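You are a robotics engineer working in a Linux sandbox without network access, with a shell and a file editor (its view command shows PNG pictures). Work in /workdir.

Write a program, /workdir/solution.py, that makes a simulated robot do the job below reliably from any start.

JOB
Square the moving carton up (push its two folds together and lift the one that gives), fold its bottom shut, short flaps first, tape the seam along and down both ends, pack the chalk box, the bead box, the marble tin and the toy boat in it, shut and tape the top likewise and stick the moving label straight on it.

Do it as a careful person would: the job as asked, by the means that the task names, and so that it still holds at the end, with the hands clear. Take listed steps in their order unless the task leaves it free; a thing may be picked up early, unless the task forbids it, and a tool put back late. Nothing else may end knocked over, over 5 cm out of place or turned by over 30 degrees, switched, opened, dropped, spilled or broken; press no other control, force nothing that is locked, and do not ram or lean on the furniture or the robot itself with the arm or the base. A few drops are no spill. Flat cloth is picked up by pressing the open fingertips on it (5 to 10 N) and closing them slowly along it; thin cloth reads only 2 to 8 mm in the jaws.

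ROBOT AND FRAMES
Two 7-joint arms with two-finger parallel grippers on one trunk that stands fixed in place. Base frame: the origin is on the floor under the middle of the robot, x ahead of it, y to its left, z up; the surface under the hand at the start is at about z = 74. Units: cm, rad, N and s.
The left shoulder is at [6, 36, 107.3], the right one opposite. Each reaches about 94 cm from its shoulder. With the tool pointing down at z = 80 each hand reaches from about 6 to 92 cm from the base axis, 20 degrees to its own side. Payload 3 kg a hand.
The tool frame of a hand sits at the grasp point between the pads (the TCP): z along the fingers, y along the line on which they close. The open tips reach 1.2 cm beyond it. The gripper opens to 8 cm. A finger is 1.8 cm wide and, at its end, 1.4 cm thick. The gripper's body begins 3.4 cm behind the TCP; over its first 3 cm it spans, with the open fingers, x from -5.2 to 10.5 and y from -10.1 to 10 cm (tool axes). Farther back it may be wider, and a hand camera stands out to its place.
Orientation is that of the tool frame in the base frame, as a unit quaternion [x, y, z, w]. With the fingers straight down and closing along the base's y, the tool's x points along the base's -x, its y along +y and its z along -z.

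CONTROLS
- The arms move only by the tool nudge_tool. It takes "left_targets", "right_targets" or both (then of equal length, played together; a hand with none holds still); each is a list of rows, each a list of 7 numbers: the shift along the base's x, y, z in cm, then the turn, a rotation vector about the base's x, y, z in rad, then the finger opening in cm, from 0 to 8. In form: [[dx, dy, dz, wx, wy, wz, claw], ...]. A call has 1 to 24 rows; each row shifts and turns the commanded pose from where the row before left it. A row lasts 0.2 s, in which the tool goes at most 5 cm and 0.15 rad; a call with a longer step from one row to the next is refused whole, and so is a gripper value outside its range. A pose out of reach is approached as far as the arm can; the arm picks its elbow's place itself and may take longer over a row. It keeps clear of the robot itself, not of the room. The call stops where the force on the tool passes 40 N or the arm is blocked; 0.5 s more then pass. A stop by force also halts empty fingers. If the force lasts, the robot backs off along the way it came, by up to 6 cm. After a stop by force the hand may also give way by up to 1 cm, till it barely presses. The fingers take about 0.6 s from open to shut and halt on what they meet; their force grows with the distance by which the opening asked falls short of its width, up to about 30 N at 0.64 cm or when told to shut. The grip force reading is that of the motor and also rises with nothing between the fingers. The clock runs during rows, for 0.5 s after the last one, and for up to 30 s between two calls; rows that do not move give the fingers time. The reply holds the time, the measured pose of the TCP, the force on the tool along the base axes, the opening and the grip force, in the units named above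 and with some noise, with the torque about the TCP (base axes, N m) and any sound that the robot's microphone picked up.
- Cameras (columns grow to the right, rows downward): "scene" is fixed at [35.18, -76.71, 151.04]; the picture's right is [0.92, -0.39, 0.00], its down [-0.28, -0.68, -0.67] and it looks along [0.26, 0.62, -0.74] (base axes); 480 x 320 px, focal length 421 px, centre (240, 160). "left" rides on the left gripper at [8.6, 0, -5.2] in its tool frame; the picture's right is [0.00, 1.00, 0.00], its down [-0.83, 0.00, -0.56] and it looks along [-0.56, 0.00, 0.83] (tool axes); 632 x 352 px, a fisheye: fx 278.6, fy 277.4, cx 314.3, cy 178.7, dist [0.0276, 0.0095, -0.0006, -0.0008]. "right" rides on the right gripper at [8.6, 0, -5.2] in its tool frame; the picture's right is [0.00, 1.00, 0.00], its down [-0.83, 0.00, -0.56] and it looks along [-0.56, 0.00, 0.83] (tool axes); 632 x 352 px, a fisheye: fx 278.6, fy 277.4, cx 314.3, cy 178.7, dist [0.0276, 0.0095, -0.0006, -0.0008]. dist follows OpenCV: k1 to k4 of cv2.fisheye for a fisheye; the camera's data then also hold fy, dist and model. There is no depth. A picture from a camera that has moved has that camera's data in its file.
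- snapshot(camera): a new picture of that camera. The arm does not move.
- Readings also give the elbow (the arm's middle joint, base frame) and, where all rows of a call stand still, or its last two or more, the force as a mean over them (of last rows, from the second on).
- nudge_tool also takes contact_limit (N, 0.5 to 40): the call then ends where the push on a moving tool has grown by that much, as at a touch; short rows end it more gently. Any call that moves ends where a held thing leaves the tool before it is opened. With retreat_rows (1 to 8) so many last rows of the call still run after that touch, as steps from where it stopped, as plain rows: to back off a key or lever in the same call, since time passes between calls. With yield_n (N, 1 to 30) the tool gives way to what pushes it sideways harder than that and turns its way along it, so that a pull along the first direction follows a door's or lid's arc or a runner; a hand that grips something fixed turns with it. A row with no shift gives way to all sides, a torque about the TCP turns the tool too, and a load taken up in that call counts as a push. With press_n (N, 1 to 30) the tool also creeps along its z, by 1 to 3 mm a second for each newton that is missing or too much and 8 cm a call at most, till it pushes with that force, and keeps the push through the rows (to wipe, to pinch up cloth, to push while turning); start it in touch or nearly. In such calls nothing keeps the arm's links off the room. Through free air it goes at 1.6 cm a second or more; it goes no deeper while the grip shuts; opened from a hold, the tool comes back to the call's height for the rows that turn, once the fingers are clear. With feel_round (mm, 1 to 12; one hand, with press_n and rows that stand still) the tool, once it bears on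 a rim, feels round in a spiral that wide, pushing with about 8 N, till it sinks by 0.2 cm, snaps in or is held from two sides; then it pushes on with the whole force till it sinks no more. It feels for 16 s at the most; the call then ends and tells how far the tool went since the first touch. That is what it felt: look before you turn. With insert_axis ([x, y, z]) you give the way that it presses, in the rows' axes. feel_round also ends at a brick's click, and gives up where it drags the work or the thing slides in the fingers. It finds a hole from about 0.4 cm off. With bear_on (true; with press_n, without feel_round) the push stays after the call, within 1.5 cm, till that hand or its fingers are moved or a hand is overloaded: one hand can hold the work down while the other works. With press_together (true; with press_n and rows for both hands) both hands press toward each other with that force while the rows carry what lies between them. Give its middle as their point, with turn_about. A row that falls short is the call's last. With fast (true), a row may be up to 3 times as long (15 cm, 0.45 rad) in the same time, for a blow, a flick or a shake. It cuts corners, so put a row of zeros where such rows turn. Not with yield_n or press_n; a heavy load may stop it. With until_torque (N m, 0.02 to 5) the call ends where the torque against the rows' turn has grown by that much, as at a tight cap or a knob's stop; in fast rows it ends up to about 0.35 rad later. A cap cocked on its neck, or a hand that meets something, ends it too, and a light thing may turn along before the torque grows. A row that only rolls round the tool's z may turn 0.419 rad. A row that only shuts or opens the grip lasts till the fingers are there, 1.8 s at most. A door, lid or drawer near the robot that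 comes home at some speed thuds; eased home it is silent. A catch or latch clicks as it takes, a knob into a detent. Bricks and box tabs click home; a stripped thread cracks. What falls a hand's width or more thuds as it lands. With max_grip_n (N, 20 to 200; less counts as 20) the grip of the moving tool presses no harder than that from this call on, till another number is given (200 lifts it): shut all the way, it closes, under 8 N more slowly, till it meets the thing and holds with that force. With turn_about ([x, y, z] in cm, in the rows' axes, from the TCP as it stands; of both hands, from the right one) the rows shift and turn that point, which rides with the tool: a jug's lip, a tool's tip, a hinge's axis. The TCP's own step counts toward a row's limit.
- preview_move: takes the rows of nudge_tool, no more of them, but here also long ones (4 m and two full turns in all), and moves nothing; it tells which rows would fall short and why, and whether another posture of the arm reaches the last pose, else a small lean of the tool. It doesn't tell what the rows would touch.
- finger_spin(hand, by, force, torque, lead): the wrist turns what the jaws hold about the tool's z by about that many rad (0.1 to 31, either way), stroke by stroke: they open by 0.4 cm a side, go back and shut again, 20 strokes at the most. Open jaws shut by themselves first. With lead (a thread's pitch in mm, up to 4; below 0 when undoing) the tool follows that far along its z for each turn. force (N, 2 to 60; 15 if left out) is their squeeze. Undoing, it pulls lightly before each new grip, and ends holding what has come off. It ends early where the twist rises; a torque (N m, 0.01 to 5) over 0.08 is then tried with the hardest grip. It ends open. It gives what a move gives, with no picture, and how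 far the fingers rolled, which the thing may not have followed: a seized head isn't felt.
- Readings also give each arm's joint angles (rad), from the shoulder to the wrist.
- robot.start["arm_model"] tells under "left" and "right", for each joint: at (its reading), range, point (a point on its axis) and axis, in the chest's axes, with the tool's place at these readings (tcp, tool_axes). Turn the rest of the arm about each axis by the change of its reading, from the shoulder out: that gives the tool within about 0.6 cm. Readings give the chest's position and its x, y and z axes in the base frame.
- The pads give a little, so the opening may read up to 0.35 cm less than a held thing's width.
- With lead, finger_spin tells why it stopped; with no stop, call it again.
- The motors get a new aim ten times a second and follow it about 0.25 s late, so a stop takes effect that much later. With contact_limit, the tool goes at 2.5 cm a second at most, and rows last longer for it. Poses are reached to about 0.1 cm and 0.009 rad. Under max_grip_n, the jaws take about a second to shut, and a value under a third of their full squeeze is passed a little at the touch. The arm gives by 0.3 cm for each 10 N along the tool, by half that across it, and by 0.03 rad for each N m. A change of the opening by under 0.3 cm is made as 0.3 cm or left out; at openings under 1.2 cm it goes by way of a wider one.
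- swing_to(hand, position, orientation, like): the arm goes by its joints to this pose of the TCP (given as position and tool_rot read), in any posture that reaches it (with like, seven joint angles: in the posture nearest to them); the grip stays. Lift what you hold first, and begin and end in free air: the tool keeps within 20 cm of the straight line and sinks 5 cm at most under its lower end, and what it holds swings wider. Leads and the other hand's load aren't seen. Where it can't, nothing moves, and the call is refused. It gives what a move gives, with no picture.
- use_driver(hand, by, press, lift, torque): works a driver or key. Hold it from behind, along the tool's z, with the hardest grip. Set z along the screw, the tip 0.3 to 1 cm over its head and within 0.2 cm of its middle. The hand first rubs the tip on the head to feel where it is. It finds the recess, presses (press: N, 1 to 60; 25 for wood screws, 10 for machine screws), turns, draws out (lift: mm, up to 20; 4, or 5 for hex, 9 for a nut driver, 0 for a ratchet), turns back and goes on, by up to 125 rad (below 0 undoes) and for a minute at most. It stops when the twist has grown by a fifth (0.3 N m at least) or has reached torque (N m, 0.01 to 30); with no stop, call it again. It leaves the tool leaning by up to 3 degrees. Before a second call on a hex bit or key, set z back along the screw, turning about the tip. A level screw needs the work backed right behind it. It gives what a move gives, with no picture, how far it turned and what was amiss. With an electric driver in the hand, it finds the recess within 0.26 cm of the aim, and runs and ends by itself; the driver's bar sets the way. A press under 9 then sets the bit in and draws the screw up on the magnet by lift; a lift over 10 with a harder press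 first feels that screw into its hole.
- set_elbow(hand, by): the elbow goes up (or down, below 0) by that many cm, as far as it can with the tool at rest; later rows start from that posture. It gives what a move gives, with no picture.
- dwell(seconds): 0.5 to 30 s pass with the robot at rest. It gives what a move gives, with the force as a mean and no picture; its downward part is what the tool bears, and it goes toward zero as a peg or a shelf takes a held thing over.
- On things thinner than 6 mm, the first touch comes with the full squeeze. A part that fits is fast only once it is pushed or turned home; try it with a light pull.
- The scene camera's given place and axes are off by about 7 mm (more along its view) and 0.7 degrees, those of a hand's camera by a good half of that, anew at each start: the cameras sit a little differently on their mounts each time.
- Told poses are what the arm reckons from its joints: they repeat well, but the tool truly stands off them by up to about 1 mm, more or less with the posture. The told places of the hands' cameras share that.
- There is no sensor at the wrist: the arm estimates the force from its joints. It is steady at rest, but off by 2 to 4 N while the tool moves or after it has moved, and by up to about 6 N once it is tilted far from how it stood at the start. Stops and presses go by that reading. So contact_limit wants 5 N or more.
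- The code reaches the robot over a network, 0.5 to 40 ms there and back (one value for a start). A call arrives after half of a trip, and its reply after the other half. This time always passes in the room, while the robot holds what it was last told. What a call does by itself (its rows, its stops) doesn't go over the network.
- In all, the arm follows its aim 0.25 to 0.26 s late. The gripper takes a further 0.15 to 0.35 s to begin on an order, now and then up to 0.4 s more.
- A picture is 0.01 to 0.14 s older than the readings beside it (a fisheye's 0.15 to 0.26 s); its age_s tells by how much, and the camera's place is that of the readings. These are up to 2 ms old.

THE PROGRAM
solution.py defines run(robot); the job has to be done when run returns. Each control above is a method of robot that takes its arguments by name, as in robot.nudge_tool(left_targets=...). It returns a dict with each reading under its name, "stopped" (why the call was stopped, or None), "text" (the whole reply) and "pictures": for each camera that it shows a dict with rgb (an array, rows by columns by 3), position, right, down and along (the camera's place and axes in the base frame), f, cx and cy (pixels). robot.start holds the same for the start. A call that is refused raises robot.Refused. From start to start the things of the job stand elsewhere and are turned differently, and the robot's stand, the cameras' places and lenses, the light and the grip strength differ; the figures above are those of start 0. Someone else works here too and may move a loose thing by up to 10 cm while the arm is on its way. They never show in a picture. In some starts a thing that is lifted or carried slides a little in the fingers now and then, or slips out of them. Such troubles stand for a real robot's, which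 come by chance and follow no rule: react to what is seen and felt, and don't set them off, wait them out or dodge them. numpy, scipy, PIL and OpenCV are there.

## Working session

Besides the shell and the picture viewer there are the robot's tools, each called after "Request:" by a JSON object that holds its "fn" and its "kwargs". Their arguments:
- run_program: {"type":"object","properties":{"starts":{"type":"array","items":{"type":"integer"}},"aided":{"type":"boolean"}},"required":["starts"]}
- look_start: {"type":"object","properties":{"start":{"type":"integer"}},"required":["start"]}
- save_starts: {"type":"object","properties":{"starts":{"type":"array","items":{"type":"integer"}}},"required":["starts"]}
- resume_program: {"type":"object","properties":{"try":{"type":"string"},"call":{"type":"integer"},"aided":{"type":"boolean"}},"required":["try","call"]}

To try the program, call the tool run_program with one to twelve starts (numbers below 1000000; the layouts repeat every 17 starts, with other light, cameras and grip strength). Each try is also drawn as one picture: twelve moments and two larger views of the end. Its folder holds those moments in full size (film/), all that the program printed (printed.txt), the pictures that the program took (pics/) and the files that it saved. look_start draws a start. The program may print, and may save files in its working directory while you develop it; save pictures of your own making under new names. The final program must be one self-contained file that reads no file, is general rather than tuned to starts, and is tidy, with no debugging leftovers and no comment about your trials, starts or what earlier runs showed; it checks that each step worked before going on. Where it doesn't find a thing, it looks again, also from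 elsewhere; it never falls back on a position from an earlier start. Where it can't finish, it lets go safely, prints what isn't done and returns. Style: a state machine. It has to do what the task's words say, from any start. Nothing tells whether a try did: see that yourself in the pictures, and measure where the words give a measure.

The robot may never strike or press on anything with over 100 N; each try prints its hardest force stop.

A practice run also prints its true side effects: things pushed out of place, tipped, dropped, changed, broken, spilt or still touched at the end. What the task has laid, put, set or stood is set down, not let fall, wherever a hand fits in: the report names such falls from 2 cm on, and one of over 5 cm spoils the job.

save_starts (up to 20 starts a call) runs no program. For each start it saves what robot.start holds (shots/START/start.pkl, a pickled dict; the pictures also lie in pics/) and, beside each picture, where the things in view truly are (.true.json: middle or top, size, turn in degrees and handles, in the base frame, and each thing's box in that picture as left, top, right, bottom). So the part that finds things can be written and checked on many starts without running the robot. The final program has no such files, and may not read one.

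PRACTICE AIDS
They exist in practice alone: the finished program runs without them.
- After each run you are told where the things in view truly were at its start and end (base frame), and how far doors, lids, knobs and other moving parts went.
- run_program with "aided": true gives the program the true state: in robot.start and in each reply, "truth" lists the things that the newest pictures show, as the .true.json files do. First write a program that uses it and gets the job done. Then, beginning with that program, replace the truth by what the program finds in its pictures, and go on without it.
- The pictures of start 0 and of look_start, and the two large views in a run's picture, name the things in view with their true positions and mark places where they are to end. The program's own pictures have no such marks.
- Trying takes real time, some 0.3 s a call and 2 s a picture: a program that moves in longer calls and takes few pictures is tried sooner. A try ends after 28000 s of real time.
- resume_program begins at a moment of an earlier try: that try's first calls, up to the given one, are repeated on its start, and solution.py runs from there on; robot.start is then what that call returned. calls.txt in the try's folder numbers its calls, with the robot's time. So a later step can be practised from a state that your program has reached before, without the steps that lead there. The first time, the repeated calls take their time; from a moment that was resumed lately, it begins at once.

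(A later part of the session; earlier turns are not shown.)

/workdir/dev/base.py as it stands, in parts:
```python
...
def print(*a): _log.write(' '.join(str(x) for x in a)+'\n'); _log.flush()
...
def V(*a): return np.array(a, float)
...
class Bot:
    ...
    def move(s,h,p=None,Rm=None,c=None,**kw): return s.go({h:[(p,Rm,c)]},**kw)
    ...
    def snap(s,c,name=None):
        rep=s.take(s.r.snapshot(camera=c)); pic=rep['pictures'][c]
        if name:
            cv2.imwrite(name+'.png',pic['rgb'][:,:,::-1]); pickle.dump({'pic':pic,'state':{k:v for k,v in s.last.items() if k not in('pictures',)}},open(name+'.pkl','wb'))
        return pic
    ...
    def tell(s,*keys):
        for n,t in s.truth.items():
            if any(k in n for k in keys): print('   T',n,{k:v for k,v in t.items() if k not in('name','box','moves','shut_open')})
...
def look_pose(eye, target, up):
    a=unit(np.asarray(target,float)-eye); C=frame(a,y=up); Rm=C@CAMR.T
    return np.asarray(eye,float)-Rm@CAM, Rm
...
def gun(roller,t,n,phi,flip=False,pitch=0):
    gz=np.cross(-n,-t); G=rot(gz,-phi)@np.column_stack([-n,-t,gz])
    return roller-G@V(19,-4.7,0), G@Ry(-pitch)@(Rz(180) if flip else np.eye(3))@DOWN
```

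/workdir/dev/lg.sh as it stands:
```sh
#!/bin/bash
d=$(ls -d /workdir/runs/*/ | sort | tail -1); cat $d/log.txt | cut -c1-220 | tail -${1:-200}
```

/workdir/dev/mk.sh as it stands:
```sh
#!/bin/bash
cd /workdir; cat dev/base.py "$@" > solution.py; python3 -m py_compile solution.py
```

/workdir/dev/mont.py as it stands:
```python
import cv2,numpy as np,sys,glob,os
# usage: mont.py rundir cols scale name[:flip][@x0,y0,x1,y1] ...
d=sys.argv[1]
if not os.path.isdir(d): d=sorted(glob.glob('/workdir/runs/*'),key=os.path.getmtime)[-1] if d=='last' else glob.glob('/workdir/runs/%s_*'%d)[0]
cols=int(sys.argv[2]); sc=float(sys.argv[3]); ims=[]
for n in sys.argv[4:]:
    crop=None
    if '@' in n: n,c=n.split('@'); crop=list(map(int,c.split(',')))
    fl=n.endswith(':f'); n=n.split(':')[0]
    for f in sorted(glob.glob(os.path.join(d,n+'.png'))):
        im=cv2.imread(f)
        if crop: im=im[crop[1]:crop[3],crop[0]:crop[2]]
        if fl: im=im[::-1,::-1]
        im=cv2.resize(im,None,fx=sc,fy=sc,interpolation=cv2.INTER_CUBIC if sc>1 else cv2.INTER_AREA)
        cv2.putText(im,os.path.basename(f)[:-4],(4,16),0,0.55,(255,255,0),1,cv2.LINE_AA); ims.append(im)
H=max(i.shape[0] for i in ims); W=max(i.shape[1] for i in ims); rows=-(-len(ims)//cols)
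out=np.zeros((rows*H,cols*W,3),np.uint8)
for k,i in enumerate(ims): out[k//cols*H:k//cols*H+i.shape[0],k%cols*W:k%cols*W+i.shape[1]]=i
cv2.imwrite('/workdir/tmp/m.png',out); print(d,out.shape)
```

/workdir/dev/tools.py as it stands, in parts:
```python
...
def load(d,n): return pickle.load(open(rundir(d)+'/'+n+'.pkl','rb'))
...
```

Request:
{"fn": "run_program", "kwargs": {"starts": [5], "aided": true}}

```text
start 5: the program ran to its end; ended at 20 s after 14 calls; force stops 0; side effects: tape gun is still touched; picture: runs/013_start5/film.png
truly, at the start (base frame, cm): moving carton middle [53.4, -5.2, 74.2], turned -92.0 degrees; chalk box middle [66.5, 39.9, 76.4], turned 172.0 degrees; moving carton inside top [48.9, -5.1, 81.8], turned -92.0 degrees; bead box middle [44.7, 33.2, 76.8], turned 172.0 degrees; marble tin middle [54.9, 32.6, 76.8], turned 85.0 degrees; toy boat middle [51.0, 41.6, 77.0], turned 171.0 degrees; moving label middle [63.4, -58.9, 82.6], turned -91.0 degrees; moving carton back top flap middle [61.8, -20.5, 75.1], turned to 0.0 degrees (shut 90.0, open 0.0); moving carton back wall middle [52.9, -20.2, 75.1], turned to 178.0 degrees (shut 90.0, open 0.0); red tape gun middle [56.6, -42.5, 78.0], turned -1.0 degrees; moving carton back bottom flap middle [44.0, -20.0, 75.1], turned to 0.0 degrees (shut 90.0, open 0.0); moving carton front top flap middle [62.2, -5.5, 74.2], turned to 0.0 degrees (shut 90.0, open 0.0); small yellow play board middle [56.1, 31.1, 74.5], turned 85.0 degrees; moving carton left top flap middle [62.0, -2.0, 74.8], turned to 0.0 degrees (shut 90.0, open 0.0); moving carton left wall middle [53.5, -1.7, 74.8], turned to 2.0 degrees (shut 90.0, open 0.0); small brown play board middle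 [56.6, -51.0, 74.5], turned -91.0 degrees
truly, at the end (base frame, cm): moving carton middle [53.4, -5.2, 74.2], turned -92.0 degrees; chalk box middle [66.5, 39.9, 76.4], turned 172.0 degrees; moving carton inside top [48.9, -5.1, 81.8], turned -92.0 degrees; bead box middle [44.7, 33.2, 76.8], turned 172.0 degrees; moving label middle [63.4, -58.9, 82.6], turned -91.0 degrees; red tape gun middle [62.6, -12.1, 96.6], turned 56.0 degrees; moving carton left wall middle [53.5, -1.7, 74.8], turned to 2.0 degrees (shut 90.0, open 0.0); moving carton left top flap middle [62.0, -2.0, 74.8], turned to 0.0 degrees (shut 90.0, open 0.0); moving carton left bottom flap middle [45.0, -1.5, 74.8], turned to 0.0 degrees (shut 90.0, open 0.0); moving carton front top flap middle [62.2, -5.5, 74.2], turned to 0.0 degrees (shut 90.0, open 0.0); moving carton front bottom flap middle [44.5, -5.0, 74.2], turned to 0.0 degrees (shut 90.0, open 0.0); moving carton back wall middle [52.9, -20.2, 75.1], turned to 178.0 degrees (shut 90.0, open 0.0); moving carton back top flap middle [61.8, -20.5, 75.1], turned to 0.0 degrees (shut 90.0, open 0.0); moving carton back bottom flap middle [44.0, -20.0, 75.1], turned to 0.0 degrees (shut 90.0, open 0.0); small yellow play board middle [56.1, 31.1, 74.5], turned 85.0 degrees; moving carton leaflet middle [97.2, -5.1, 87.3], turned -78.0 degrees
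truly, parts that move: moving carton back top flap turns from 90 (shut) to 0 (open) degrees: 0 at the start, 0 to 0 on the way, 0 at the end; moving carton back wall turns from 90 (shut) to 0 (open) degrees: 178 at the start, 178 to 178 on the way, 178 at the end; moving carton back bottom flap turns from 90 (shut) to 0 (open) degrees: 0 at the start, 0 to 0 on the way, 0 at the end; moving carton front top flap turns from 90 (shut) to 0 (open) degrees: 0 at the start, 0 to 0 on the way, 0 at the end; moving carton left top flap turns from 90 (shut) to 0 (open) degrees: 0 at the start, 0 to 0 on the way, 0 at the end; moving carton left wall turns from 90 (shut) to 0 (open) degrees: 2 at the start, 2 to 2 on the way, 2 at the end; moving carton left bottom flap turns from 90 (shut) to 0 (open) degrees: 0 at the start, 0 to 0 on the way, 0 at the end; moving carton front bottom flap turns from 90 (shut) to 0 (open) degrees: 0 at the start, 0 to 0 on the way, 0 at the end
```

```bash
cd /workdir; dev/lg.sh; python3 dev/mont.py last 2 1 g0 g1 g2:f g3 g4:f g5
```

```text
#1 R[51.6 -44.1 78.0] e[0.1 0.0 0.0] F[0.1 0.8 2.0] o6.0 q[-0.1 0.4 -0.1 2.5 0.1 0.3 -0.2] L[54.0 2.1 88.0] e[0.0 -0.0 0.0] F[1.4 1.3 0.9] o8.0 q[0.5 0.4 -0.0 2.2 1.4 0.7 -2.2]
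[0.  0.9 2. ] [-0.12, -0.14, 0.01]
#3 R[51.6 -44.1 78.1] e[0.1 0.0 0.1] F[-0.1 0.6 2.3] o2.2 q[-0.1 0.4 -0.1 2.5 0.1 0.3 -0.2]
grip 19.8
#5 R[51.5 -44.1 98.0] e[-0.0 -0.0 0.0] F[2.4 1.8 -3.6] o2.2 q[-0.1 -0.1 -0.1 2.5 -0.0 0.8 -0.1]
[ 1.6  2.  -3.4] [-0.27, 0.33, -0.06] 20.0
   T red tape gun {'centre': [56.1, -42.4, 96.2], 'size': [30.7, 12.5, 5.8], 'yaw': -1.0, 'tilt': 21, 'foot_top_z': [88.1, 104.3], 'handles': [[47.3, -44.0, 99.5]]}
#9 R[59.7 -14.0 108.0] e[0.1 0.0 0.0] F[1.9 -0.9 -2.3] o2.2 q[-0.0 0.2 0.1 2.1 1.6 1.5 0.5]
#10 R[59.8 -14.0 100.5] e[0.1 0.0 -0.0] F[0.5 -0.9 -2.0] o2.2 q[-0.0 0.4 0.1 2.1 1.6 1.5 0.4]
[ 0.4 -1.  -2.1] [-0.75, -0.42, -0.41] 20.3
   T red tape gun {'centre': [62.6, -12.1, 96.6], 'size': [30.7, 12.5, 5.8], 'yaw': 56.0, 'tilt': 110, 'foot_top_z': [80.1, 113.0], 'handles': [[58.7, -15.4, 104.6]]}
/workdir/runs/013_start5 (1056, 1264, 3)
```

View /workdir/tmp/m.png

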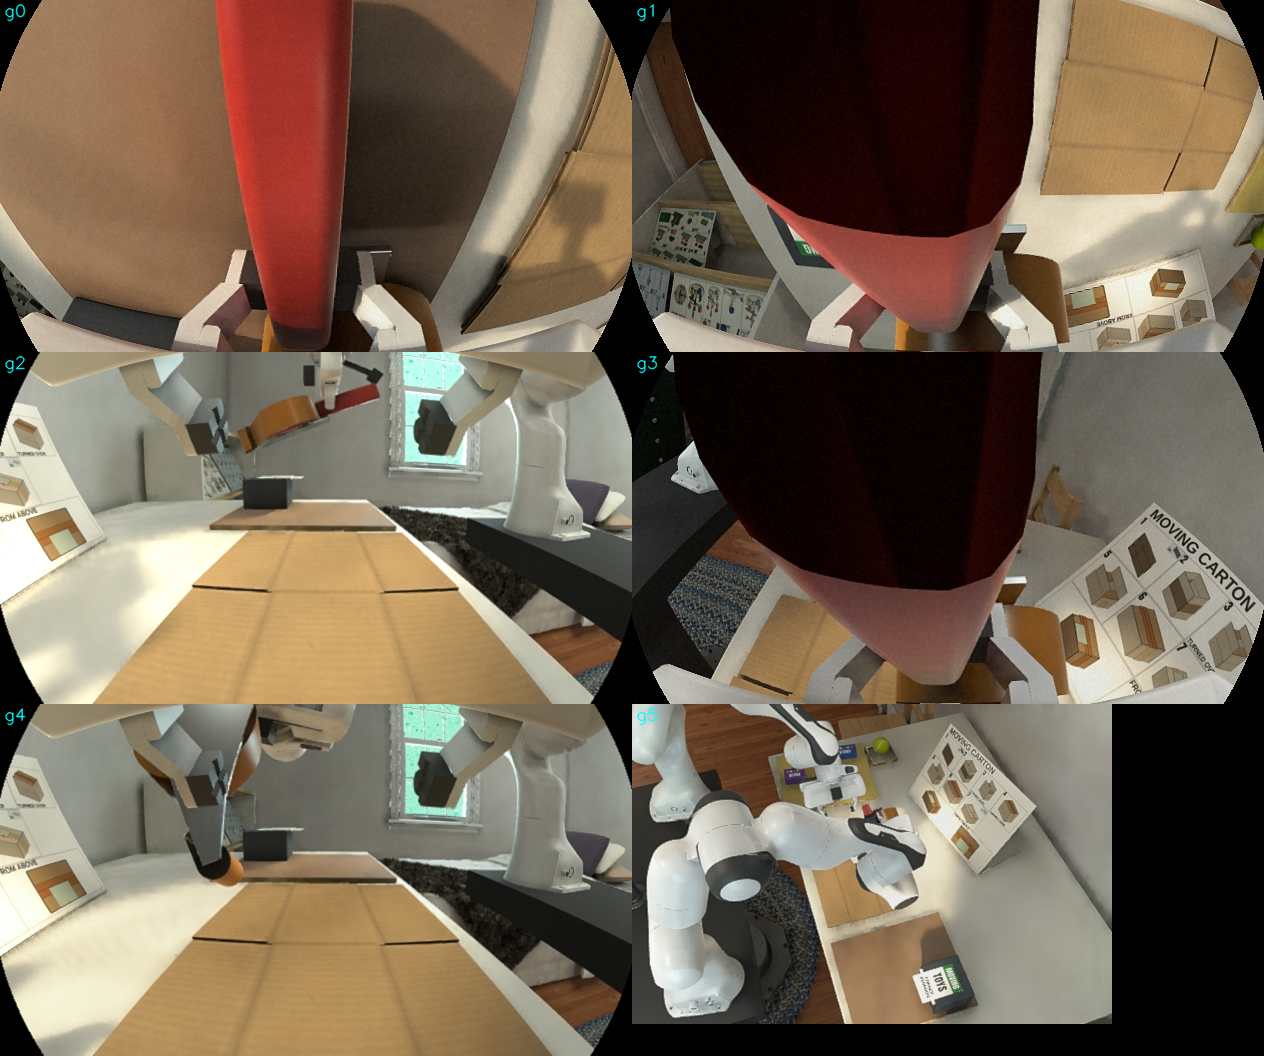

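```bash
cd /workdir; cat > dev/e1.py <<'E'
def run(robot):
    b=Bot(robot); b.claw[R]=0
    p,Rm=look_pose(V(55,8,83),V(55,-14,78.5),V(0,0,1))
    b.move(L,p+V(0,0,0),Rm)
    T,N=V(-1,0,0),V(0,0,1)
    def at(x,z,phi,name=None,**kw):
        b.move(R,*gun(V(x,-14,z),T,N,phi,pitch=21),hold=3,**kw); print('     tq',b.last['right_wrist_torque'])
        if name: b.snap(L,name)
    at(62,80,-15,'a0'); b.snap('scene'); b.tell('gun')
    for z in (77.5,77,76.7,76.4,76.1): at(62,z,-15,'a%d'%(z*10),step=0.3)
    for x in (60,57,54): at(x,76.1,-15,'b%d'%x,step=0.5)
    at(54,79,-15,'c',step=0.5)
    b.snap('scene','s'); b.tell('gun')
E
dev/mk.sh dev/e1.py
```

```text
(no output)
```

Request:
{"fn": "resume_program", "kwargs": {"try": "013_start5", "call": 14, "aided": true}}

```text
start 5: the program ran to its end; ended at 41 s after 23 calls; force stops 0; side effects: tape gun is still touched; picture: runs/014_start5/film.png
truly, at the start (base frame, cm): moving carton middle [53.4, -5.2, 74.2], turned -92.0 degrees; chalk box middle [66.5, 39.9, 76.4], turned 172.0 degrees; moving carton inside top [48.9, -5.1, 81.8], turned -92.0 degrees; bead box middle [44.7, 33.2, 76.8], turned 172.0 degrees; marble tin middle [54.9, 32.6, 76.8], turned 85.0 degrees; toy boat middle [51.0, 41.6, 77.0], turned 171.0 degrees; moving label middle [63.4, -58.9, 82.6], turned -91.0 degrees; moving carton back top flap middle [61.8, -20.5, 75.1], turned to 0.0 degrees (shut 90.0, open 0.0); moving carton back wall middle [52.9, -20.2, 75.1], turned to 178.0 degrees (shut 90.0, open 0.0); red tape gun middle [56.6, -42.5, 78.0], turned -1.0 degrees; moving carton back bottom flap middle [44.0, -20.0, 75.1], turned to 0.0 degrees (shut 90.0, open 0.0); moving carton front top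 flap middle [62.2, -5.5, 74.2], turned to 0.0 degrees (shut 90.0, open 0.0); small yellow play board middle [56.1, 31.1, 74.5], turned 85.0 degrees; moving carton left top flap middle [62.0, -2.0, 74.8], turned to 0.0 degrees (shut 90.0, open 0.0); moving carton left wall middle [53.5, -1.7, 74.8], turned to 2.0 degrees (shut 90.0, open 0.0); small brown play board middle [56.6, -51.0, 74.5], turned -91.0 degrees
truly, at the end (base frame, cm): moving carton middle [53.4, -5.2, 74.2], turned -92.0 degrees; chalk box middle [66.5, 39.9, 76.4], turned 172.0 degrees; moving carton inside top [48.9, -5.1, 81.8], turned -92.0 degrees; bead box middle [44.7, 33.2, 76.8], turned 172.0 degrees; moving label middle [63.4, -58.9, 82.6], turned -91.0 degrees; red tape gun middle [56.6, -13.9, 94.2], turned -1.0 degrees; moving carton left wall middle [53.5, -1.7, 74.8], turned to 2.0 degrees (shut 90.0, open 0.0); moving carton left top flap middle [62.0, -2.0, 74.8], turned to 0.0 degrees (shut 90.0, open 0.0); moving carton front top flap middle [62.2, -5.5, 74.2], turned to 0.0 degrees (shut 90.0, open 0.0); moving carton left bottom flap middle [45.0, -1.5, 74.8], turned to 0.0 degrees (shut 90.0, open 0.0); moving carton front bottom flap middle [44.5, -5.0, 74.2], turned to 0.0 degrees (shut 90.0, open 0.0); moving carton back wall middle [52.9, -20.2, 75.1], turned to 178.0 degrees (shut 90.0, open 0.0); moving carton back top flap middle [61.8, -20.5, 75.1], turned to 0.5 degrees (shut 90.0, open 0.0); moving carton back bottom flap middle [44.0, -20.0, 75.1], turned to 0.0 degrees (shut 90.0, open 0.0); small yellow play board middle [56.1, 31.1, 74.5], turned 85.0 degrees; moving carton leaflet middle [97.2, -5.1, 87.3], turned -78.0 degrees
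truly, parts that move: moving carton back top flap turns from 90 (shut) to 0 (open) degrees: 0 at the start, 0 to 0.5 on the way, 0.5 at the end; moving carton back wall turns from 90 (shut) to 0 (open) degrees: 178 at the start, 178 to 178 on the way, 178 at the end; moving carton back bottom flap turns from 90 (shut) to 0 (open) degrees: 0 at the start, 0 to 0 on the way, 0 at the end; moving carton front top flap turns from 90 (shut) to 0 (open) degrees: 0 at the start, 0 to 0 on the way, 0 at the end; moving carton left top flap turns from 90 (shut) to 0 (open) degrees: 0 at the start, 0 to 0 on the way, 0 at the end; moving carton left wall turns from 90 (shut) to 0 (open) degrees: 2 at the start, 2 to 2 on the way, 2 at the end; moving carton left bottom flap turns from 90 (shut) to 0 (open) degrees: 0 at the start, 0 to 0 on the way, 0 at the end; moving carton front bottom flap turns from 90 (shut) to 0 (open) degrees: 0 at the start, 0 to 0 on the way, 0 at the end
```

```bash
cd /workdir; dev/lg.sh; python3 dev/mont.py last 3 1.5 a0:f@166,60,466,260 a761:f@166,60,466,260 b60:f@166,60,466,260 b57:f@166,60,466,260 b54:f@166,60,466,260 c:f@166,60,466,260
```

```text
#1 L[55.0 -1.8 85.3] e[-0.0 0.0 0.1] F[-0.1 2.8 -0.1] o8.0
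#2 R[61.6 -14.0 99.6] e[-0.0 -0.0 0.0] F[-0.1 -0.7 -2.2] o2.2
     tq [-0.47, -0.19, -0.37]
   T red tape gun {'centre': [64.6, -13.9, 95.3], 'size': [30.7, 12.5, 5.8], 'yaw': -1.0, 'tilt': 90, 'foot_top_z': [78.8, 111.7], 'handles': [[60.5, -13.8, 103.9]]}
#5 R[61.6 -14.1 97.1] e[-0.0 -0.1 -0.0] F[0.7 -0.3 -1.8] o2.2
     tq [-0.38, -0.15, -0.11]
#7 R[61.6 -14.0 96.5] e[-0.0 -0.0 -0.0] F[-0.6 0.1 -2.0] o2.2
     tq [-0.45, -0.16, -0.46]
#9 R[61.6 -14.0 96.3] e[-0.0 0.0 -0.0] F[0.1 0.5 -3.7] o2.2
     tq [-0.28, -0.21, -0.37]
#11 R[61.6 -14.0 95.9] e[0.0 -0.0 -0.0] F[-0.3 0.0 -1.3] o2.2
     tq [-0.58, -0.12, -0.37]
#13 R[61.6 -14.1 95.7] e[-0.0 -0.1 0.1] F[0.4 0.4 1.6] o2.2
     tq [-0.44, -0.02, -0.15]
#15 R[59.6 -14.0 95.7] e[0.0 0.0 0.0] F[2.9 -1.2 1.3] o2.2
     tq [-0.24, -0.22, -0.11]
#17 R[56.6 -14.0 95.7] e[-0.0 0.0 0.1] F[0.6 -0.6 4.0] o2.2
     tq [-0.26, -0.33, -0.18]
#19 R[53.6 -14.0 95.8] e[-0.1 -0.0 0.1] F[2.2 -0.2 5.8] o2.2
     tq [-0.37, -0.34, -0.1]
#21 R[53.6 -14.0 98.6] e[-0.0 0.0 -0.0] F[-0.1 -0.2 -3.8] o2.2
     tq [-0.22, -0.22, -0.38]
   T red tape gun {'centre': [56.6, -13.9, 94.2], 'size': [30.7, 12.5, 5.8], 'yaw': -1.0, 'tilt': 90, 'foot_top_z': [77.8, 110.7], 'handles': [[52.5, -13.8, 102.8]]}
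/workdir/runs/014_start5 (600, 1350, 3)
```

View /workdir/tmp/m.png

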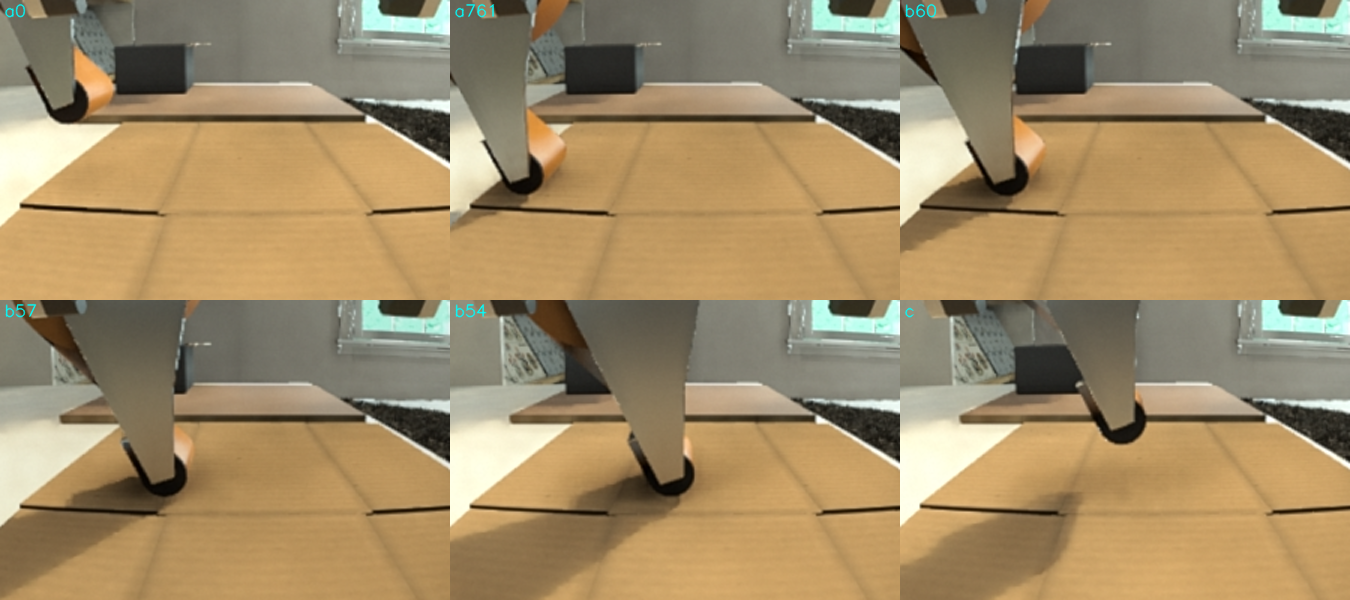

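```bash
cd /workdir; ls; ls dev runs; cat dev/base.py
```

```text
__pycache__
dev
pics
runs
shots
solution.py
start0
tmp
dev:
base.py
e1.py
lg.sh
mk.sh
mont.py
tools.py

runs:
002_start1
003_start0
004_start0
005_start0
006_start5
007_start5
008_start5
009_start5
010_start5
011_start5
012_start5
013_start5
014_start5
import numpy as np, cv2, pickle, json
from scipy.spatial.transform import Rotation as Rot
np.set_printoptions(precision=2, suppress=True, linewidth=200)
_log=open('log.txt','w')
def print(*a): _log.write(' '.join(str(x) for x in a)+'\n'); _log.flush()
DOWN = np.diag([-1.0, 1.0, -1.0])
def V(*a): return np.array(a, float)
def unit(v): v=np.asarray(v,float); return v/np.linalg.norm(v)
def rot(axis, deg): return Rot.from_rotvec(unit(axis)*np.radians(deg)).as_matrix()
def Rx(d): return rot([1,0,0],d)
def Ry(d): return rot([0,1,0],d)
def Rz(d): return rot([0,0,1],d)
def frame(z, y=None, x=None):
    z=unit(z)
    if y is not None:
        y=unit(np.asarray(y,float)-z*np.dot(y,z)); x=np.cross(y,z)
    else:
        x=unit(np.asarray(x,float)-z*np.dot(x,z)); y=np.cross(z,x)
    return np.column_stack([x,y,z])
L,R='left','right'
class Bot:
    def __init__(s, robot):
        s.r=robot; s.last=dict(robot.start); s.n=-1; s.said=-1; s.showq=False
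        s.claw={h: min(8.0,max(0.0,s.last[h+'_opening'])) for h in (L,R)}
        s.truth={}
        s.take(robot.start); s.cp={}; s.cR={}; s.sync(L); s.sync(R)
    def sync(s,h): s.cp[h]=s.p(h); s.cR[h]=s.R(h)
    def take(s, rep):
        s.last.update(rep); s.rep=rep; s.n+=1
        for t in (rep.get('truth') or []):
            if isinstance(t,dict): s.truth[t['name']]=t
        return rep
    def p(s,h): return np.array(s.last[h+'_position'],float)
    def R(s,h): return Rot.from_quat(s.last[h+'_tool_rot']).as_matrix()
    def F(s,h): return np.array(s.last[h+'_force'],float)
    def rows(s,h,way,step,turn):
        p,Rm,c=s.cp[h],s.cR[h],s.claw[h]; segs=[]
        for w in way:
            q=p if w[0] is None else np.asarray(w[0],float); Q=Rm if len(w)<2 or w[1] is None else w[1]
            d=c if len(w)<3 or w[2] is None else w[2]
            rv=Rot.from_matrix(Q@Rm.T).as_rotvec()
            n=max(1,int(np.ceil(max(np.linalg.norm(q-p)/step,np.linalg.norm(rv)/turn))))
            segs.append((q-p,rv,d,n)); p,Rm,c=q,Q,d
        return segs
    def go(s, ways, step=4.0, turn=0.14, hold=0, log=True, **kw):
        segs={h:s.rows(h,w,step,turn) for h,w in ways.items()}
        m=max(len(x) for x in segs.values()); out={h:[] for h in segs}
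        for i in range(m):
            n=max(x[i][3] for x in segs.values() if i<len(x))
            for h,x in segs.items():
                if i<len(x): dp,rv,c,_=x[i]
                else: dp,rv,c=np.zeros(3),np.zeros(3),x[-1][2]
                out[h]+= [[*map(float,dp/n),*map(float,rv/n),float(c)]]*n
        for h in out: out[h]+=[[0,0,0,0,0,0,out[h][-1][6]]]*hold
        N=len(next(iter(out.values())))
        for a in range(0,N,24):
            rep=s.take(s.r.nudge_tool(**{h+'_targets':r[a:a+24] for h,r in out.items()},**kw))
            loose=rep['stopped'] or 'out of reach' in rep['text'] or 'press_n' in kw or 'yield_n' in kw
            for h in out:
                s.claw[h]=out[h][a:a+24][-1][6]
                for r in out[h][a:a+24]:
                    s.cp[h]=s.cp[h]+r[:3]; s.cR[h]=Rot.from_rotvec(r[3:6]).as_matrix()@s.cR[h]
                if loose: s.sync(h)
            if rep['stopped']: break
        if log: s.log(list(ways))
        return rep
    def move(s,h,p=None,Rm=None,c=None,**kw): return s.go({h:[(p,Rm,c)]},**kw)
    def by(s,h,d,**kw): return s.move(h,s.cp[h]+np.asarray(d,float),**kw)
    def grip(s,h,c,**kw): return s.move(h,None,None,c,**kw)
    def swing(s,h,p,Rm,like=None):
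        kw={} if like is None else {'like':list(map(float,like))}
        rep=s.take(s.r.swing_to(hand=h,position=list(map(float,p)),orientation=list(map(float,Rot.from_matrix(Rm).as_quat())),**kw)); s.sync(h); s.log([h]); return rep
    def log(s,hs):
        f=lambda v:'['+' '.join('%.1f'%x for x in v)+']'
        print('#%d'%s.n,' '.join('%s%s e%s F%s o%.1f%s'%(h[0].upper(),f(s.p(h)),f(s.p(h)-s.cp[h]),f(s.F(h)),s.last[h+'_opening'],(' q'+f(s.last[h+'_joint angles'])) if s.showq else '') for h in hs))
        extra=[l for l in s.rep['text'].split('\n') if not l.startswith(('t:','left_','right_','chest','left joints','right joints','stops so far'))]
        if extra and s.said!=s.n: print('   ',' | '.join(extra)[:170]); s.said=s.n
    def snap(s,c,name=None):
        rep=s.take(s.r.snapshot(camera=c)); pic=rep['pictures'][c]
        if name:
            cv2.imwrite(name+'.png',pic['rgb'][:,:,::-1]); pickle.dump({'pic':pic,'state':{k:v for k,v in s.last.items() if k not in('pictures',)}},open(name+'.pkl','wb'))
        return pic
    def ang(s,cam='scene',name=None):
        s.truth={}; s.snap(cam,name)
        c=s.truth.get('moving carton')
        print('   A',' '.join('%s=%.1f'%(''.join(w[0] for w in n.split()[2:]),t['now']) for n,t in sorted(s.truth.items()) if 'now' in t and abs(t['now'])>0.9), c and (c['centre'],c['yaw'],c['tilt']))
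    def tell(s,*keys):
        for n,t in s.truth.items():
            if any(k in n for k in keys): print('   T',n,{k:v for k,v in t.items() if k not in('name','box','moves','shut_open')})
CAM=V(8.6,0,-5.2); CAMR=np.column_stack([[0,1,0],unit([-0.827,0,-0.562]),unit([-0.562,0,0.827])])
def look_pose(eye, target, up):
    a=unit(np.asarray(target,float)-eye); C=frame(a,y=up); Rm=C@CAMR.T
    return np.asarray(eye,float)-Rm@CAM, Rm
def project(pic, P):
    P=np.asarray(P,float); d=P-pic['position']; x,y,z=d@pic['right'],d@pic['down'],d@pic['along']
    if pic.get('model')=='fisheye':
        r=np.hypot(x,y)+1e-9; th=np.arctan2(r,z); k=pic['dist']; t2=th*th
        s=th*(1+t2*(k[0]+t2*(k[1]+t2*(k[2]+t2*k[3]))))/r
        return np.stack([pic['cx']+pic['f']*s*x, pic['cy']+pic['fy']*s*y],-1)
    return np.stack([pic['cx']+pic['f']*x/z, pic['cy']+pic.get('fy',pic['f'])*y/z],-1)
def ray(pic, uv):
    uv=np.asarray(uv,float); a=(uv[...,0]-pic['cx'])/pic['f']; b=(uv[...,1]-pic['cy'])/pic.get('fy',pic['f'])
    if pic.get('model')=='fisheye':
        rd=np.hypot(a,b)+1e-12; th=rd.copy(); k=pic['dist']
        for _ in range(8):
            t2=th*th; th=rd/(1+t2*(k[0]+t2*(k[1]+t2*(k[2]+t2*k[3]))))
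        a,b,c=a*np.sin(th)/rd,b*np.sin(th)/rd,np.cos(th)
    else: c=np.ones_like(a)
    d=a[...,None]*pic['right']+b[...,None]*pic['down']+c[...,None]*pic['along']
    return d/np.linalg.norm(d,axis=-1,keepdims=True)
def on_z(pic,uv,z):
    d=ray(pic,uv); return pic['position']+d*((z-pic['position'][2])/d[...,2])[...,None]
def axis_turn(a,t):
    K=np.array([[0,-a[2],a[1]],[a[2],0,-a[0]],[-a[1],a[0],0]]); return np.eye(3)+np.sin(t)*K+(1-np.cos(t))*K@K
class Kin:
    def __init__(s,m,chest=(0,0,107.3)):
        s.q0=np.array(m['at']); s.lo,s.hi=np.array(m['range']).T; s.pt=np.array(m['point'])+chest
        s.ax=np.array([unit(a) for a in m['axis']]); s.tcp=np.array(m['tcp'])+chest
        s.R0=Rot.from_matrix(np.array(m['tool_axes']).T).as_matrix()
    def fk(s,q):
        Rm=np.eye(3); t=np.zeros(3); P=np.zeros((7,3)); A=np.zeros((7,3))
        for i in range(7):
            P[i]=Rm@s.pt[i]+t; A[i]=Rm@s.ax[i]; Q=axis_turn(s.ax[i],q[i]-s.q0[i])
            t=Rm@(s.pt[i]-Q@s.pt[i])+t; Rm=Rm@Q
        return Rm@s.tcp+t,Rm@s.R0,P,A
    def ik(s,p,Rm,q,it=60,centre=0.0):
        q=np.array(q,float)
        for k in range(it):
            x,X,P,A=s.fk(q); e=np.r_[(p-x)/30,Rot.from_matrix(Rm@X.T).as_rotvec()]; n=np.linalg.norm(e)
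            if n<2e-3 and (centre==0 or k>it-8): return q
            J=np.vstack([np.cross(A,x-P).T/30,A.T]); Ji=J.T@np.linalg.inv(J@J.T+2e-3*np.eye(6))
            dq=Ji@(e*min(1,0.4/max(n,1e-9)))
            if centre and k<=it-8:
                g=np.maximum(0,0.6-(q-s.lo))-np.maximum(0,0.6-(s.hi-q)); dq+=centre*(g-Ji@(J@g))
            q=np.clip(q+dq,s.lo+0.02,s.hi-0.02)
        return None
    def margin(s,q): return float(np.min(np.minimum(q-s.lo,s.hi-q)))
    def follow(s,poses,q,centre=0.3):
        out=[]
        for p,Rm in poses:
            q=s.ik(p,Rm,q,20,centre)
            if q is None: return None
            out.append(q)
        return np.array(out)
def gun(roller,t,n,phi,flip=False,pitch=0):
    gz=np.cross(-n,-t); G=rot(gz,-phi)@np.column_stack([-n,-t,gz])
    return roller-G@V(19,-4.7,0), G@Ry(-pitch)@(Rz(180) if flip else np.eye(3))@DOWN
```

```bash
cd /workdir; cat dev/tools.py; cat dev/e1.py; cat dev/mk.sh dev/lg.sh; cat dev/mont.py
```

```text
import sys,glob,os; sys.path.insert(0,'/workdir/dev')
_cwd=os.getcwd(); os.chdir('/workdir/tmp')
from base import *
os.chdir(_cwd)
from builtins import print
def rundir(d): return sorted(glob.glob('/workdir/runs/*'),key=os.path.getmtime)[-1] if d=='last' else glob.glob('/workdir/runs/%s_*'%d)[0]
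def load(d,n): return pickle.load(open(rundir(d)+'/'+n+'.pkl','rb'))
def ortho(pic,o,u,v,ur,vr,res,grid=1):
    U,W=np.meshgrid(np.arange(ur[0],ur[1],1/res),np.arange(vr[1],vr[0],-1/res))
    P=np.asarray(o,float)+U[...,None]*np.asarray(u,float)+W[...,None]*np.asarray(v,float)
    uv=project(pic,P).astype(np.float32); im=cv2.remap(pic['rgb'][:,:,::-1].copy(),uv[...,0],uv[...,1],cv2.INTER_CUBIC)
    if grid:
        ov=im.copy()
        for a in np.arange(np.ceil(ur[0]/grid)*grid,ur[1],grid):
            x=int(round((a-ur[0])*res)); cv2.line(ov,(x,0),(x,im.shape[0]),(255,255,0),1); cv2.putText(im,'%g'%a,(x+1,10),0,0.35,(255,0,0),1); cv2.putText(ov,'%g'%a,(x+1,10),0,0.35,(255,0,0),1)
        for a in np.arange(np.ceil(vr[0]/grid)*grid,vr[1],grid):
            y=int(round((vr[1]-a)*res)); cv2.line(ov,(0,y),(im.shape[1],y),(255,255,0),1); cv2.putText(im,'%g'%a,(0,y-1),0,0.35,(255,0,0),1); cv2.putText(ov,'%g'%a,(0,y-1),0,0.35,(255,0,0),1)
        im=cv2.addWeighted(im,0.75,ov,0.25,0)
    return im
def tri(obs):
    A=np.zeros((3,3)); B=np.zeros(3)
    for pic,uv in obs:
        d=ray(pic,np.array(uv,float)); M=np.eye(3)-np.outer(d,d); A+=M; B+=M@pic['position']
    return np.linalg.solve(A,B)
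def save(im): cv2.imwrite('/workdir/tmp/m.png',im); print(im.shape)
_st=pickle.load(open('/workdir/shots/0/start.pkl','rb'))
KIN={h:Kin(_st['arm_model'][h]) for h in (L,R)}
def dense(poses,step=4,turn=.25):
    out=[poses[0]]
    for (p,A),(q,B) in zip(poses,poses[1:]):
        rv=Rot.from_matrix(B@A.T).as_rotvec(); n=max(1,int(np.ceil(max(np.linalg.norm(q-p)/step,np.linalg.norm(rv)/turn))))
        out+=[(p+(q-p)*i/n,Rot.from_rotvec(rv*i/n).as_matrix()@A) for i in range(1,n+1)]
    return out
def explore(h,poses,n=30,seed=0,show=6):
    k=KIN[h]; rng=np.random.default_rng(seed); poses=dense(poses); res=[]
    for i in range(n):
        q=k.q0 if i==0 else rng.uniform(k.lo,k.hi)*0.7+0.3*k.q0
        q=k.ik(*poses[0],q,80,0.3)
        if q is None: continue
        Q=k.follow(poses,q)
        if Q is None: continue
        P=np.array([k.fk(x)[2] for x in Q])
        res.append((min(k.margin(x) for x in Q),Q[0],Q[-1],P[:,3,2].min(),P[:,4,2].min(),P[0,3]))
    res.sort(key=lambda r:-r[0]); seen=[]
    for r in res:
        if any(np.abs(r[1]-s).max()<0.5 for s in seen): continue
        seen.append(r[1]); print('m%.2f'%r[0],r[1],'->',r[2],'minz elbow %.0f wrist %.0f'%r[3:5],'elbow',r[5].round())
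        if len(seen)>=show: break
    if not res: print('none')
def gun(roller,t,n,phi,flip=False,pitch=0):
    gz=np.cross(-n,-t); G=rot(gz,-phi)@np.column_stack([-n,-t,gz])
    return roller-G@V(19,-4.7,0), G@Ry(-pitch)@(Rz(180) if flip else np.eye(3))@DOWN
def run(robot):
    b=Bot(robot); b.claw[R]=0
    p,Rm=look_pose(V(55,8,83),V(55,-14,78.5),V(0,0,1))
    b.move(L,p+V(0,0,0),Rm)
    T,N=V(-1,0,0),V(0,0,1)
    def at(x,z,phi,name=None,**kw):
        b.move(R,*gun(V(x,-14,z),T,N,phi,pitch=21),hold=3,**kw); print('     tq',b.last['right_wrist_torque'])
        if name: b.snap(L,name)
    at(62,80,-15,'a0'); b.snap('scene'); b.tell('gun')
    for z in (77.5,77,76.7,76.4,76.1): at(62,z,-15,'a%d'%(z*10),step=0.3)
    for x in (60,57,54): at(x,76.1,-15,'b%d'%x,step=0.5)
    at(54,79,-15,'c',step=0.5)
    b.snap('scene','s'); b.tell('gun')
#!/bin/bash
cd /workdir; cat dev/base.py "$@" > solution.py; python3 -m py_compile solution.py
#!/bin/bash
d=$(ls -d /workdir/runs/*/ | sort | tail -1); cat $d/log.txt | cut -c1-220 | tail -${1:-200}
import cv2,numpy as np,sys,glob,os
# usage: mont.py rundir cols scale name[:flip][@x0,y0,x1,y1] ...
d=sys.argv[1]
if not os.path.isdir(d): d=sorted(glob.glob('/workdir/runs/*'),key=os.path.getmtime)[-1] if d=='last' else glob.glob('/workdir/runs/%s_*'%d)[0]
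cols=int(sys.argv[2]); sc=float(sys.argv[3]); ims=[]
for n in sys.argv[4:]:
    crop=None
    if '@' in n: n,c=n.split('@'); crop=list(map(int,c.split(',')))
    fl=n.endswith(':f'); n=n.split(':')[0]
    for f in sorted(glob.glob(os.path.join(d,n+'.png'))):
        im=cv2.imread(f)
        if crop: im=im[crop[1]:crop[3],crop[0]:crop[2]]
        if fl: im=im[::-1,::-1]
        im=cv2.resize(im,None,fx=sc,fy=sc,interpolation=cv2.INTER_CUBIC if sc>1 else cv2.INTER_AREA)
        cv2.putText(im,os.path.basename(f)[:-4],(4,16),0,0.55,(255,255,0),1,cv2.LINE_AA); ims.append(im)
H=max(i.shape[0] for i in ims); W=max(i.shape[1] for i in ims); rows=-(-len(ims)//cols)
out=np.zeros((rows*H,cols*W,3),np.uint8)
for k,i in enumerate(ims): out[k//cols*H:k//cols*H+i.shape[0],k%cols*W:k%cols*W+i.shape[1]]=i
cv2.imwrite('/workdir/tmp/m.png',out); print(d,out.shape)
```

View /workdir/start0/pics/000_scene.png

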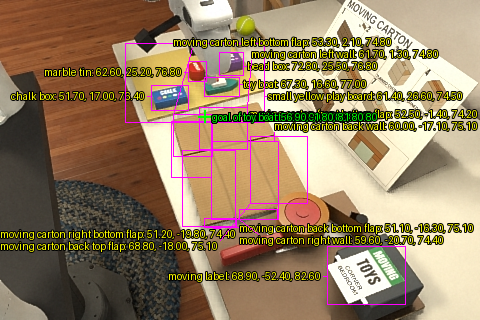

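```bash
cd /workdir; ls runs/014_start5 runs/014_start5/*/ pics; cat runs/014_start5/log.txt; python3 -c "
import json
d=json.load(open('shots/5/pics/000_scene.true.json')) if False else None
import glob
f=glob.glob('shots/5/**/*scene*.true.json',recursive=True)[0]
for t in json.load(open(f)): print(t)
"; ls runs/013_start5; cat runs/013_start5/calls.txt | cut -c1-200
```

```text
pics:

runs/014_start5:
a0.pkl
a0.png
a761.pkl
a761.png
a764.pkl
a764.png
a767.pkl
a767.png
a770.pkl
a770.png
a775.pkl
a775.png
b54.pkl
b54.png
b57.pkl
b57.png
b60.pkl
b60.png
c.pkl
c.png
calls.txt
film
film.png
log.txt
pics
printed.txt
s.pkl
s.png
solution.py

runs/014_start5/film/:
00_0s.png
01_6s.png
02_12s.png
03_12s.png
04_17s.png
05_20s.png
06_23s.png
07_29s.png
08_36s.png
09_36s.png
10_41s.png
11_41s.png

runs/014_start5/pics/:
018_scene.json
018_scene.png
021_left.json
021_left.png
022_scene.json
022_scene.png
024_left.json
024_left.png
026_left.json
026_left.png
029_left.json
029_left.png
031_left.json
031_left.png
033_left.json
033_left.png
035_left.json
035_left.png
038_left.json
038_left.png
040_left.json
040_left.png
042_left.json
042_left.png
043_scene.json
043_scene.png
#1 L[55.0 -1.8 85.3] e[-0.0 0.0 0.1] F[-0.1 2.8 -0.1] o8.0
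#2 R[61.6 -14.0 99.6] e[-0.0 -0.0 0.0] F[-0.1 -0.7 -2.2] o2.2
     tq [-0.47, -0.19, -0.37]
   T red tape gun {'centre': [64.6, -13.9, 95.3], 'size': [30.7, 12.5, 5.8], 'yaw': -1.0, 'tilt': 90, 'foot_top_z': [78.8, 111.7], 'handles': [[60.5, -13.8, 103.9]]}
#5 R[61.6 -14.1 97.1] e[-0.0 -0.1 -0.0] F[0.7 -0.3 -1.8] o2.2
     tq [-0.38, -0.15, -0.11]
#7 R[61.6 -14.0 96.5] e[-0.0 -0.0 -0.0] F[-0.6 0.1 -2.0] o2.2
     tq [-0.45, -0.16, -0.46]
#9 R[61.6 -14.0 96.3] e[-0.0 0.0 -0.0] F[0.1 0.5 -3.7] o2.2
     tq [-0.28, -0.21, -0.37]
#11 R[61.6 -14.0 95.9] e[0.0 -0.0 -0.0] F[-0.3 0.0 -1.3] o2.2
     tq [-0.58, -0.12, -0.37]
#13 R[61.6 -14.1 95.7] e[-0.0 -0.1 0.1] F[0.4 0.4 1.6] o2.2
     tq [-0.44, -0.02, -0.15]
#15 R[59.6 -14.0 95.7] e[0.0 0.0 0.0] F[2.9 -1.2 1.3] o2.2
     tq [-0.24, -0.22, -0.11]
#17 R[56.6 -14.0 95.7] e[-0.0 0.0 0.1] F[0.6 -0.6 4.0] o2.2
     tq [-0.26, -0.33, -0.18]
#19 R[53.6 -14.0 95.8] e[-0.1 -0.0 0.1] F[2.2 -0.2 5.8] o2.2
     tq [-0.37, -0.34, -0.1]
#21 R[53.6 -14.0 98.6] e[-0.0 0.0 -0.0] F[-0.1 -0.2 -3.8] o2.2
     tq [-0.22, -0.22, -0.38]
   T red tape gun {'centre': [56.6, -13.9, 94.2], 'size': [30.7, 12.5, 5.8], 'yaw': -1.0, 'tilt': 90, 'foot_top_z': [77.8, 110.7], 'handles': [[52.5, -13.8, 102.8]]}
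time_s
things
calls.txt
film
film.png
g0.pkl
g0.png
g1.pkl
g1.png
g2.pkl
g2.png
g3.pkl
g3.png
g4.pkl
g4.png
g5.pkl
g5.png
log.txt
pics
printed.txt
solution.py
1 4.4 s nudge_tool
2 5.9 s dwell
3 8.2 s nudge_tool
4 8.2 s snapshot
5 11.6 s nudge_tool
6 13.1 s dwell
7 13.2 s snapshot
8 13.2 s snapshot
9 17.0 s nudge_tool
10 18.5 s nudge_tool
11 20.0 s dwell
12 20.1 s snapshot
13 20.1 s snapshot
14 20.2 s snapshot
```

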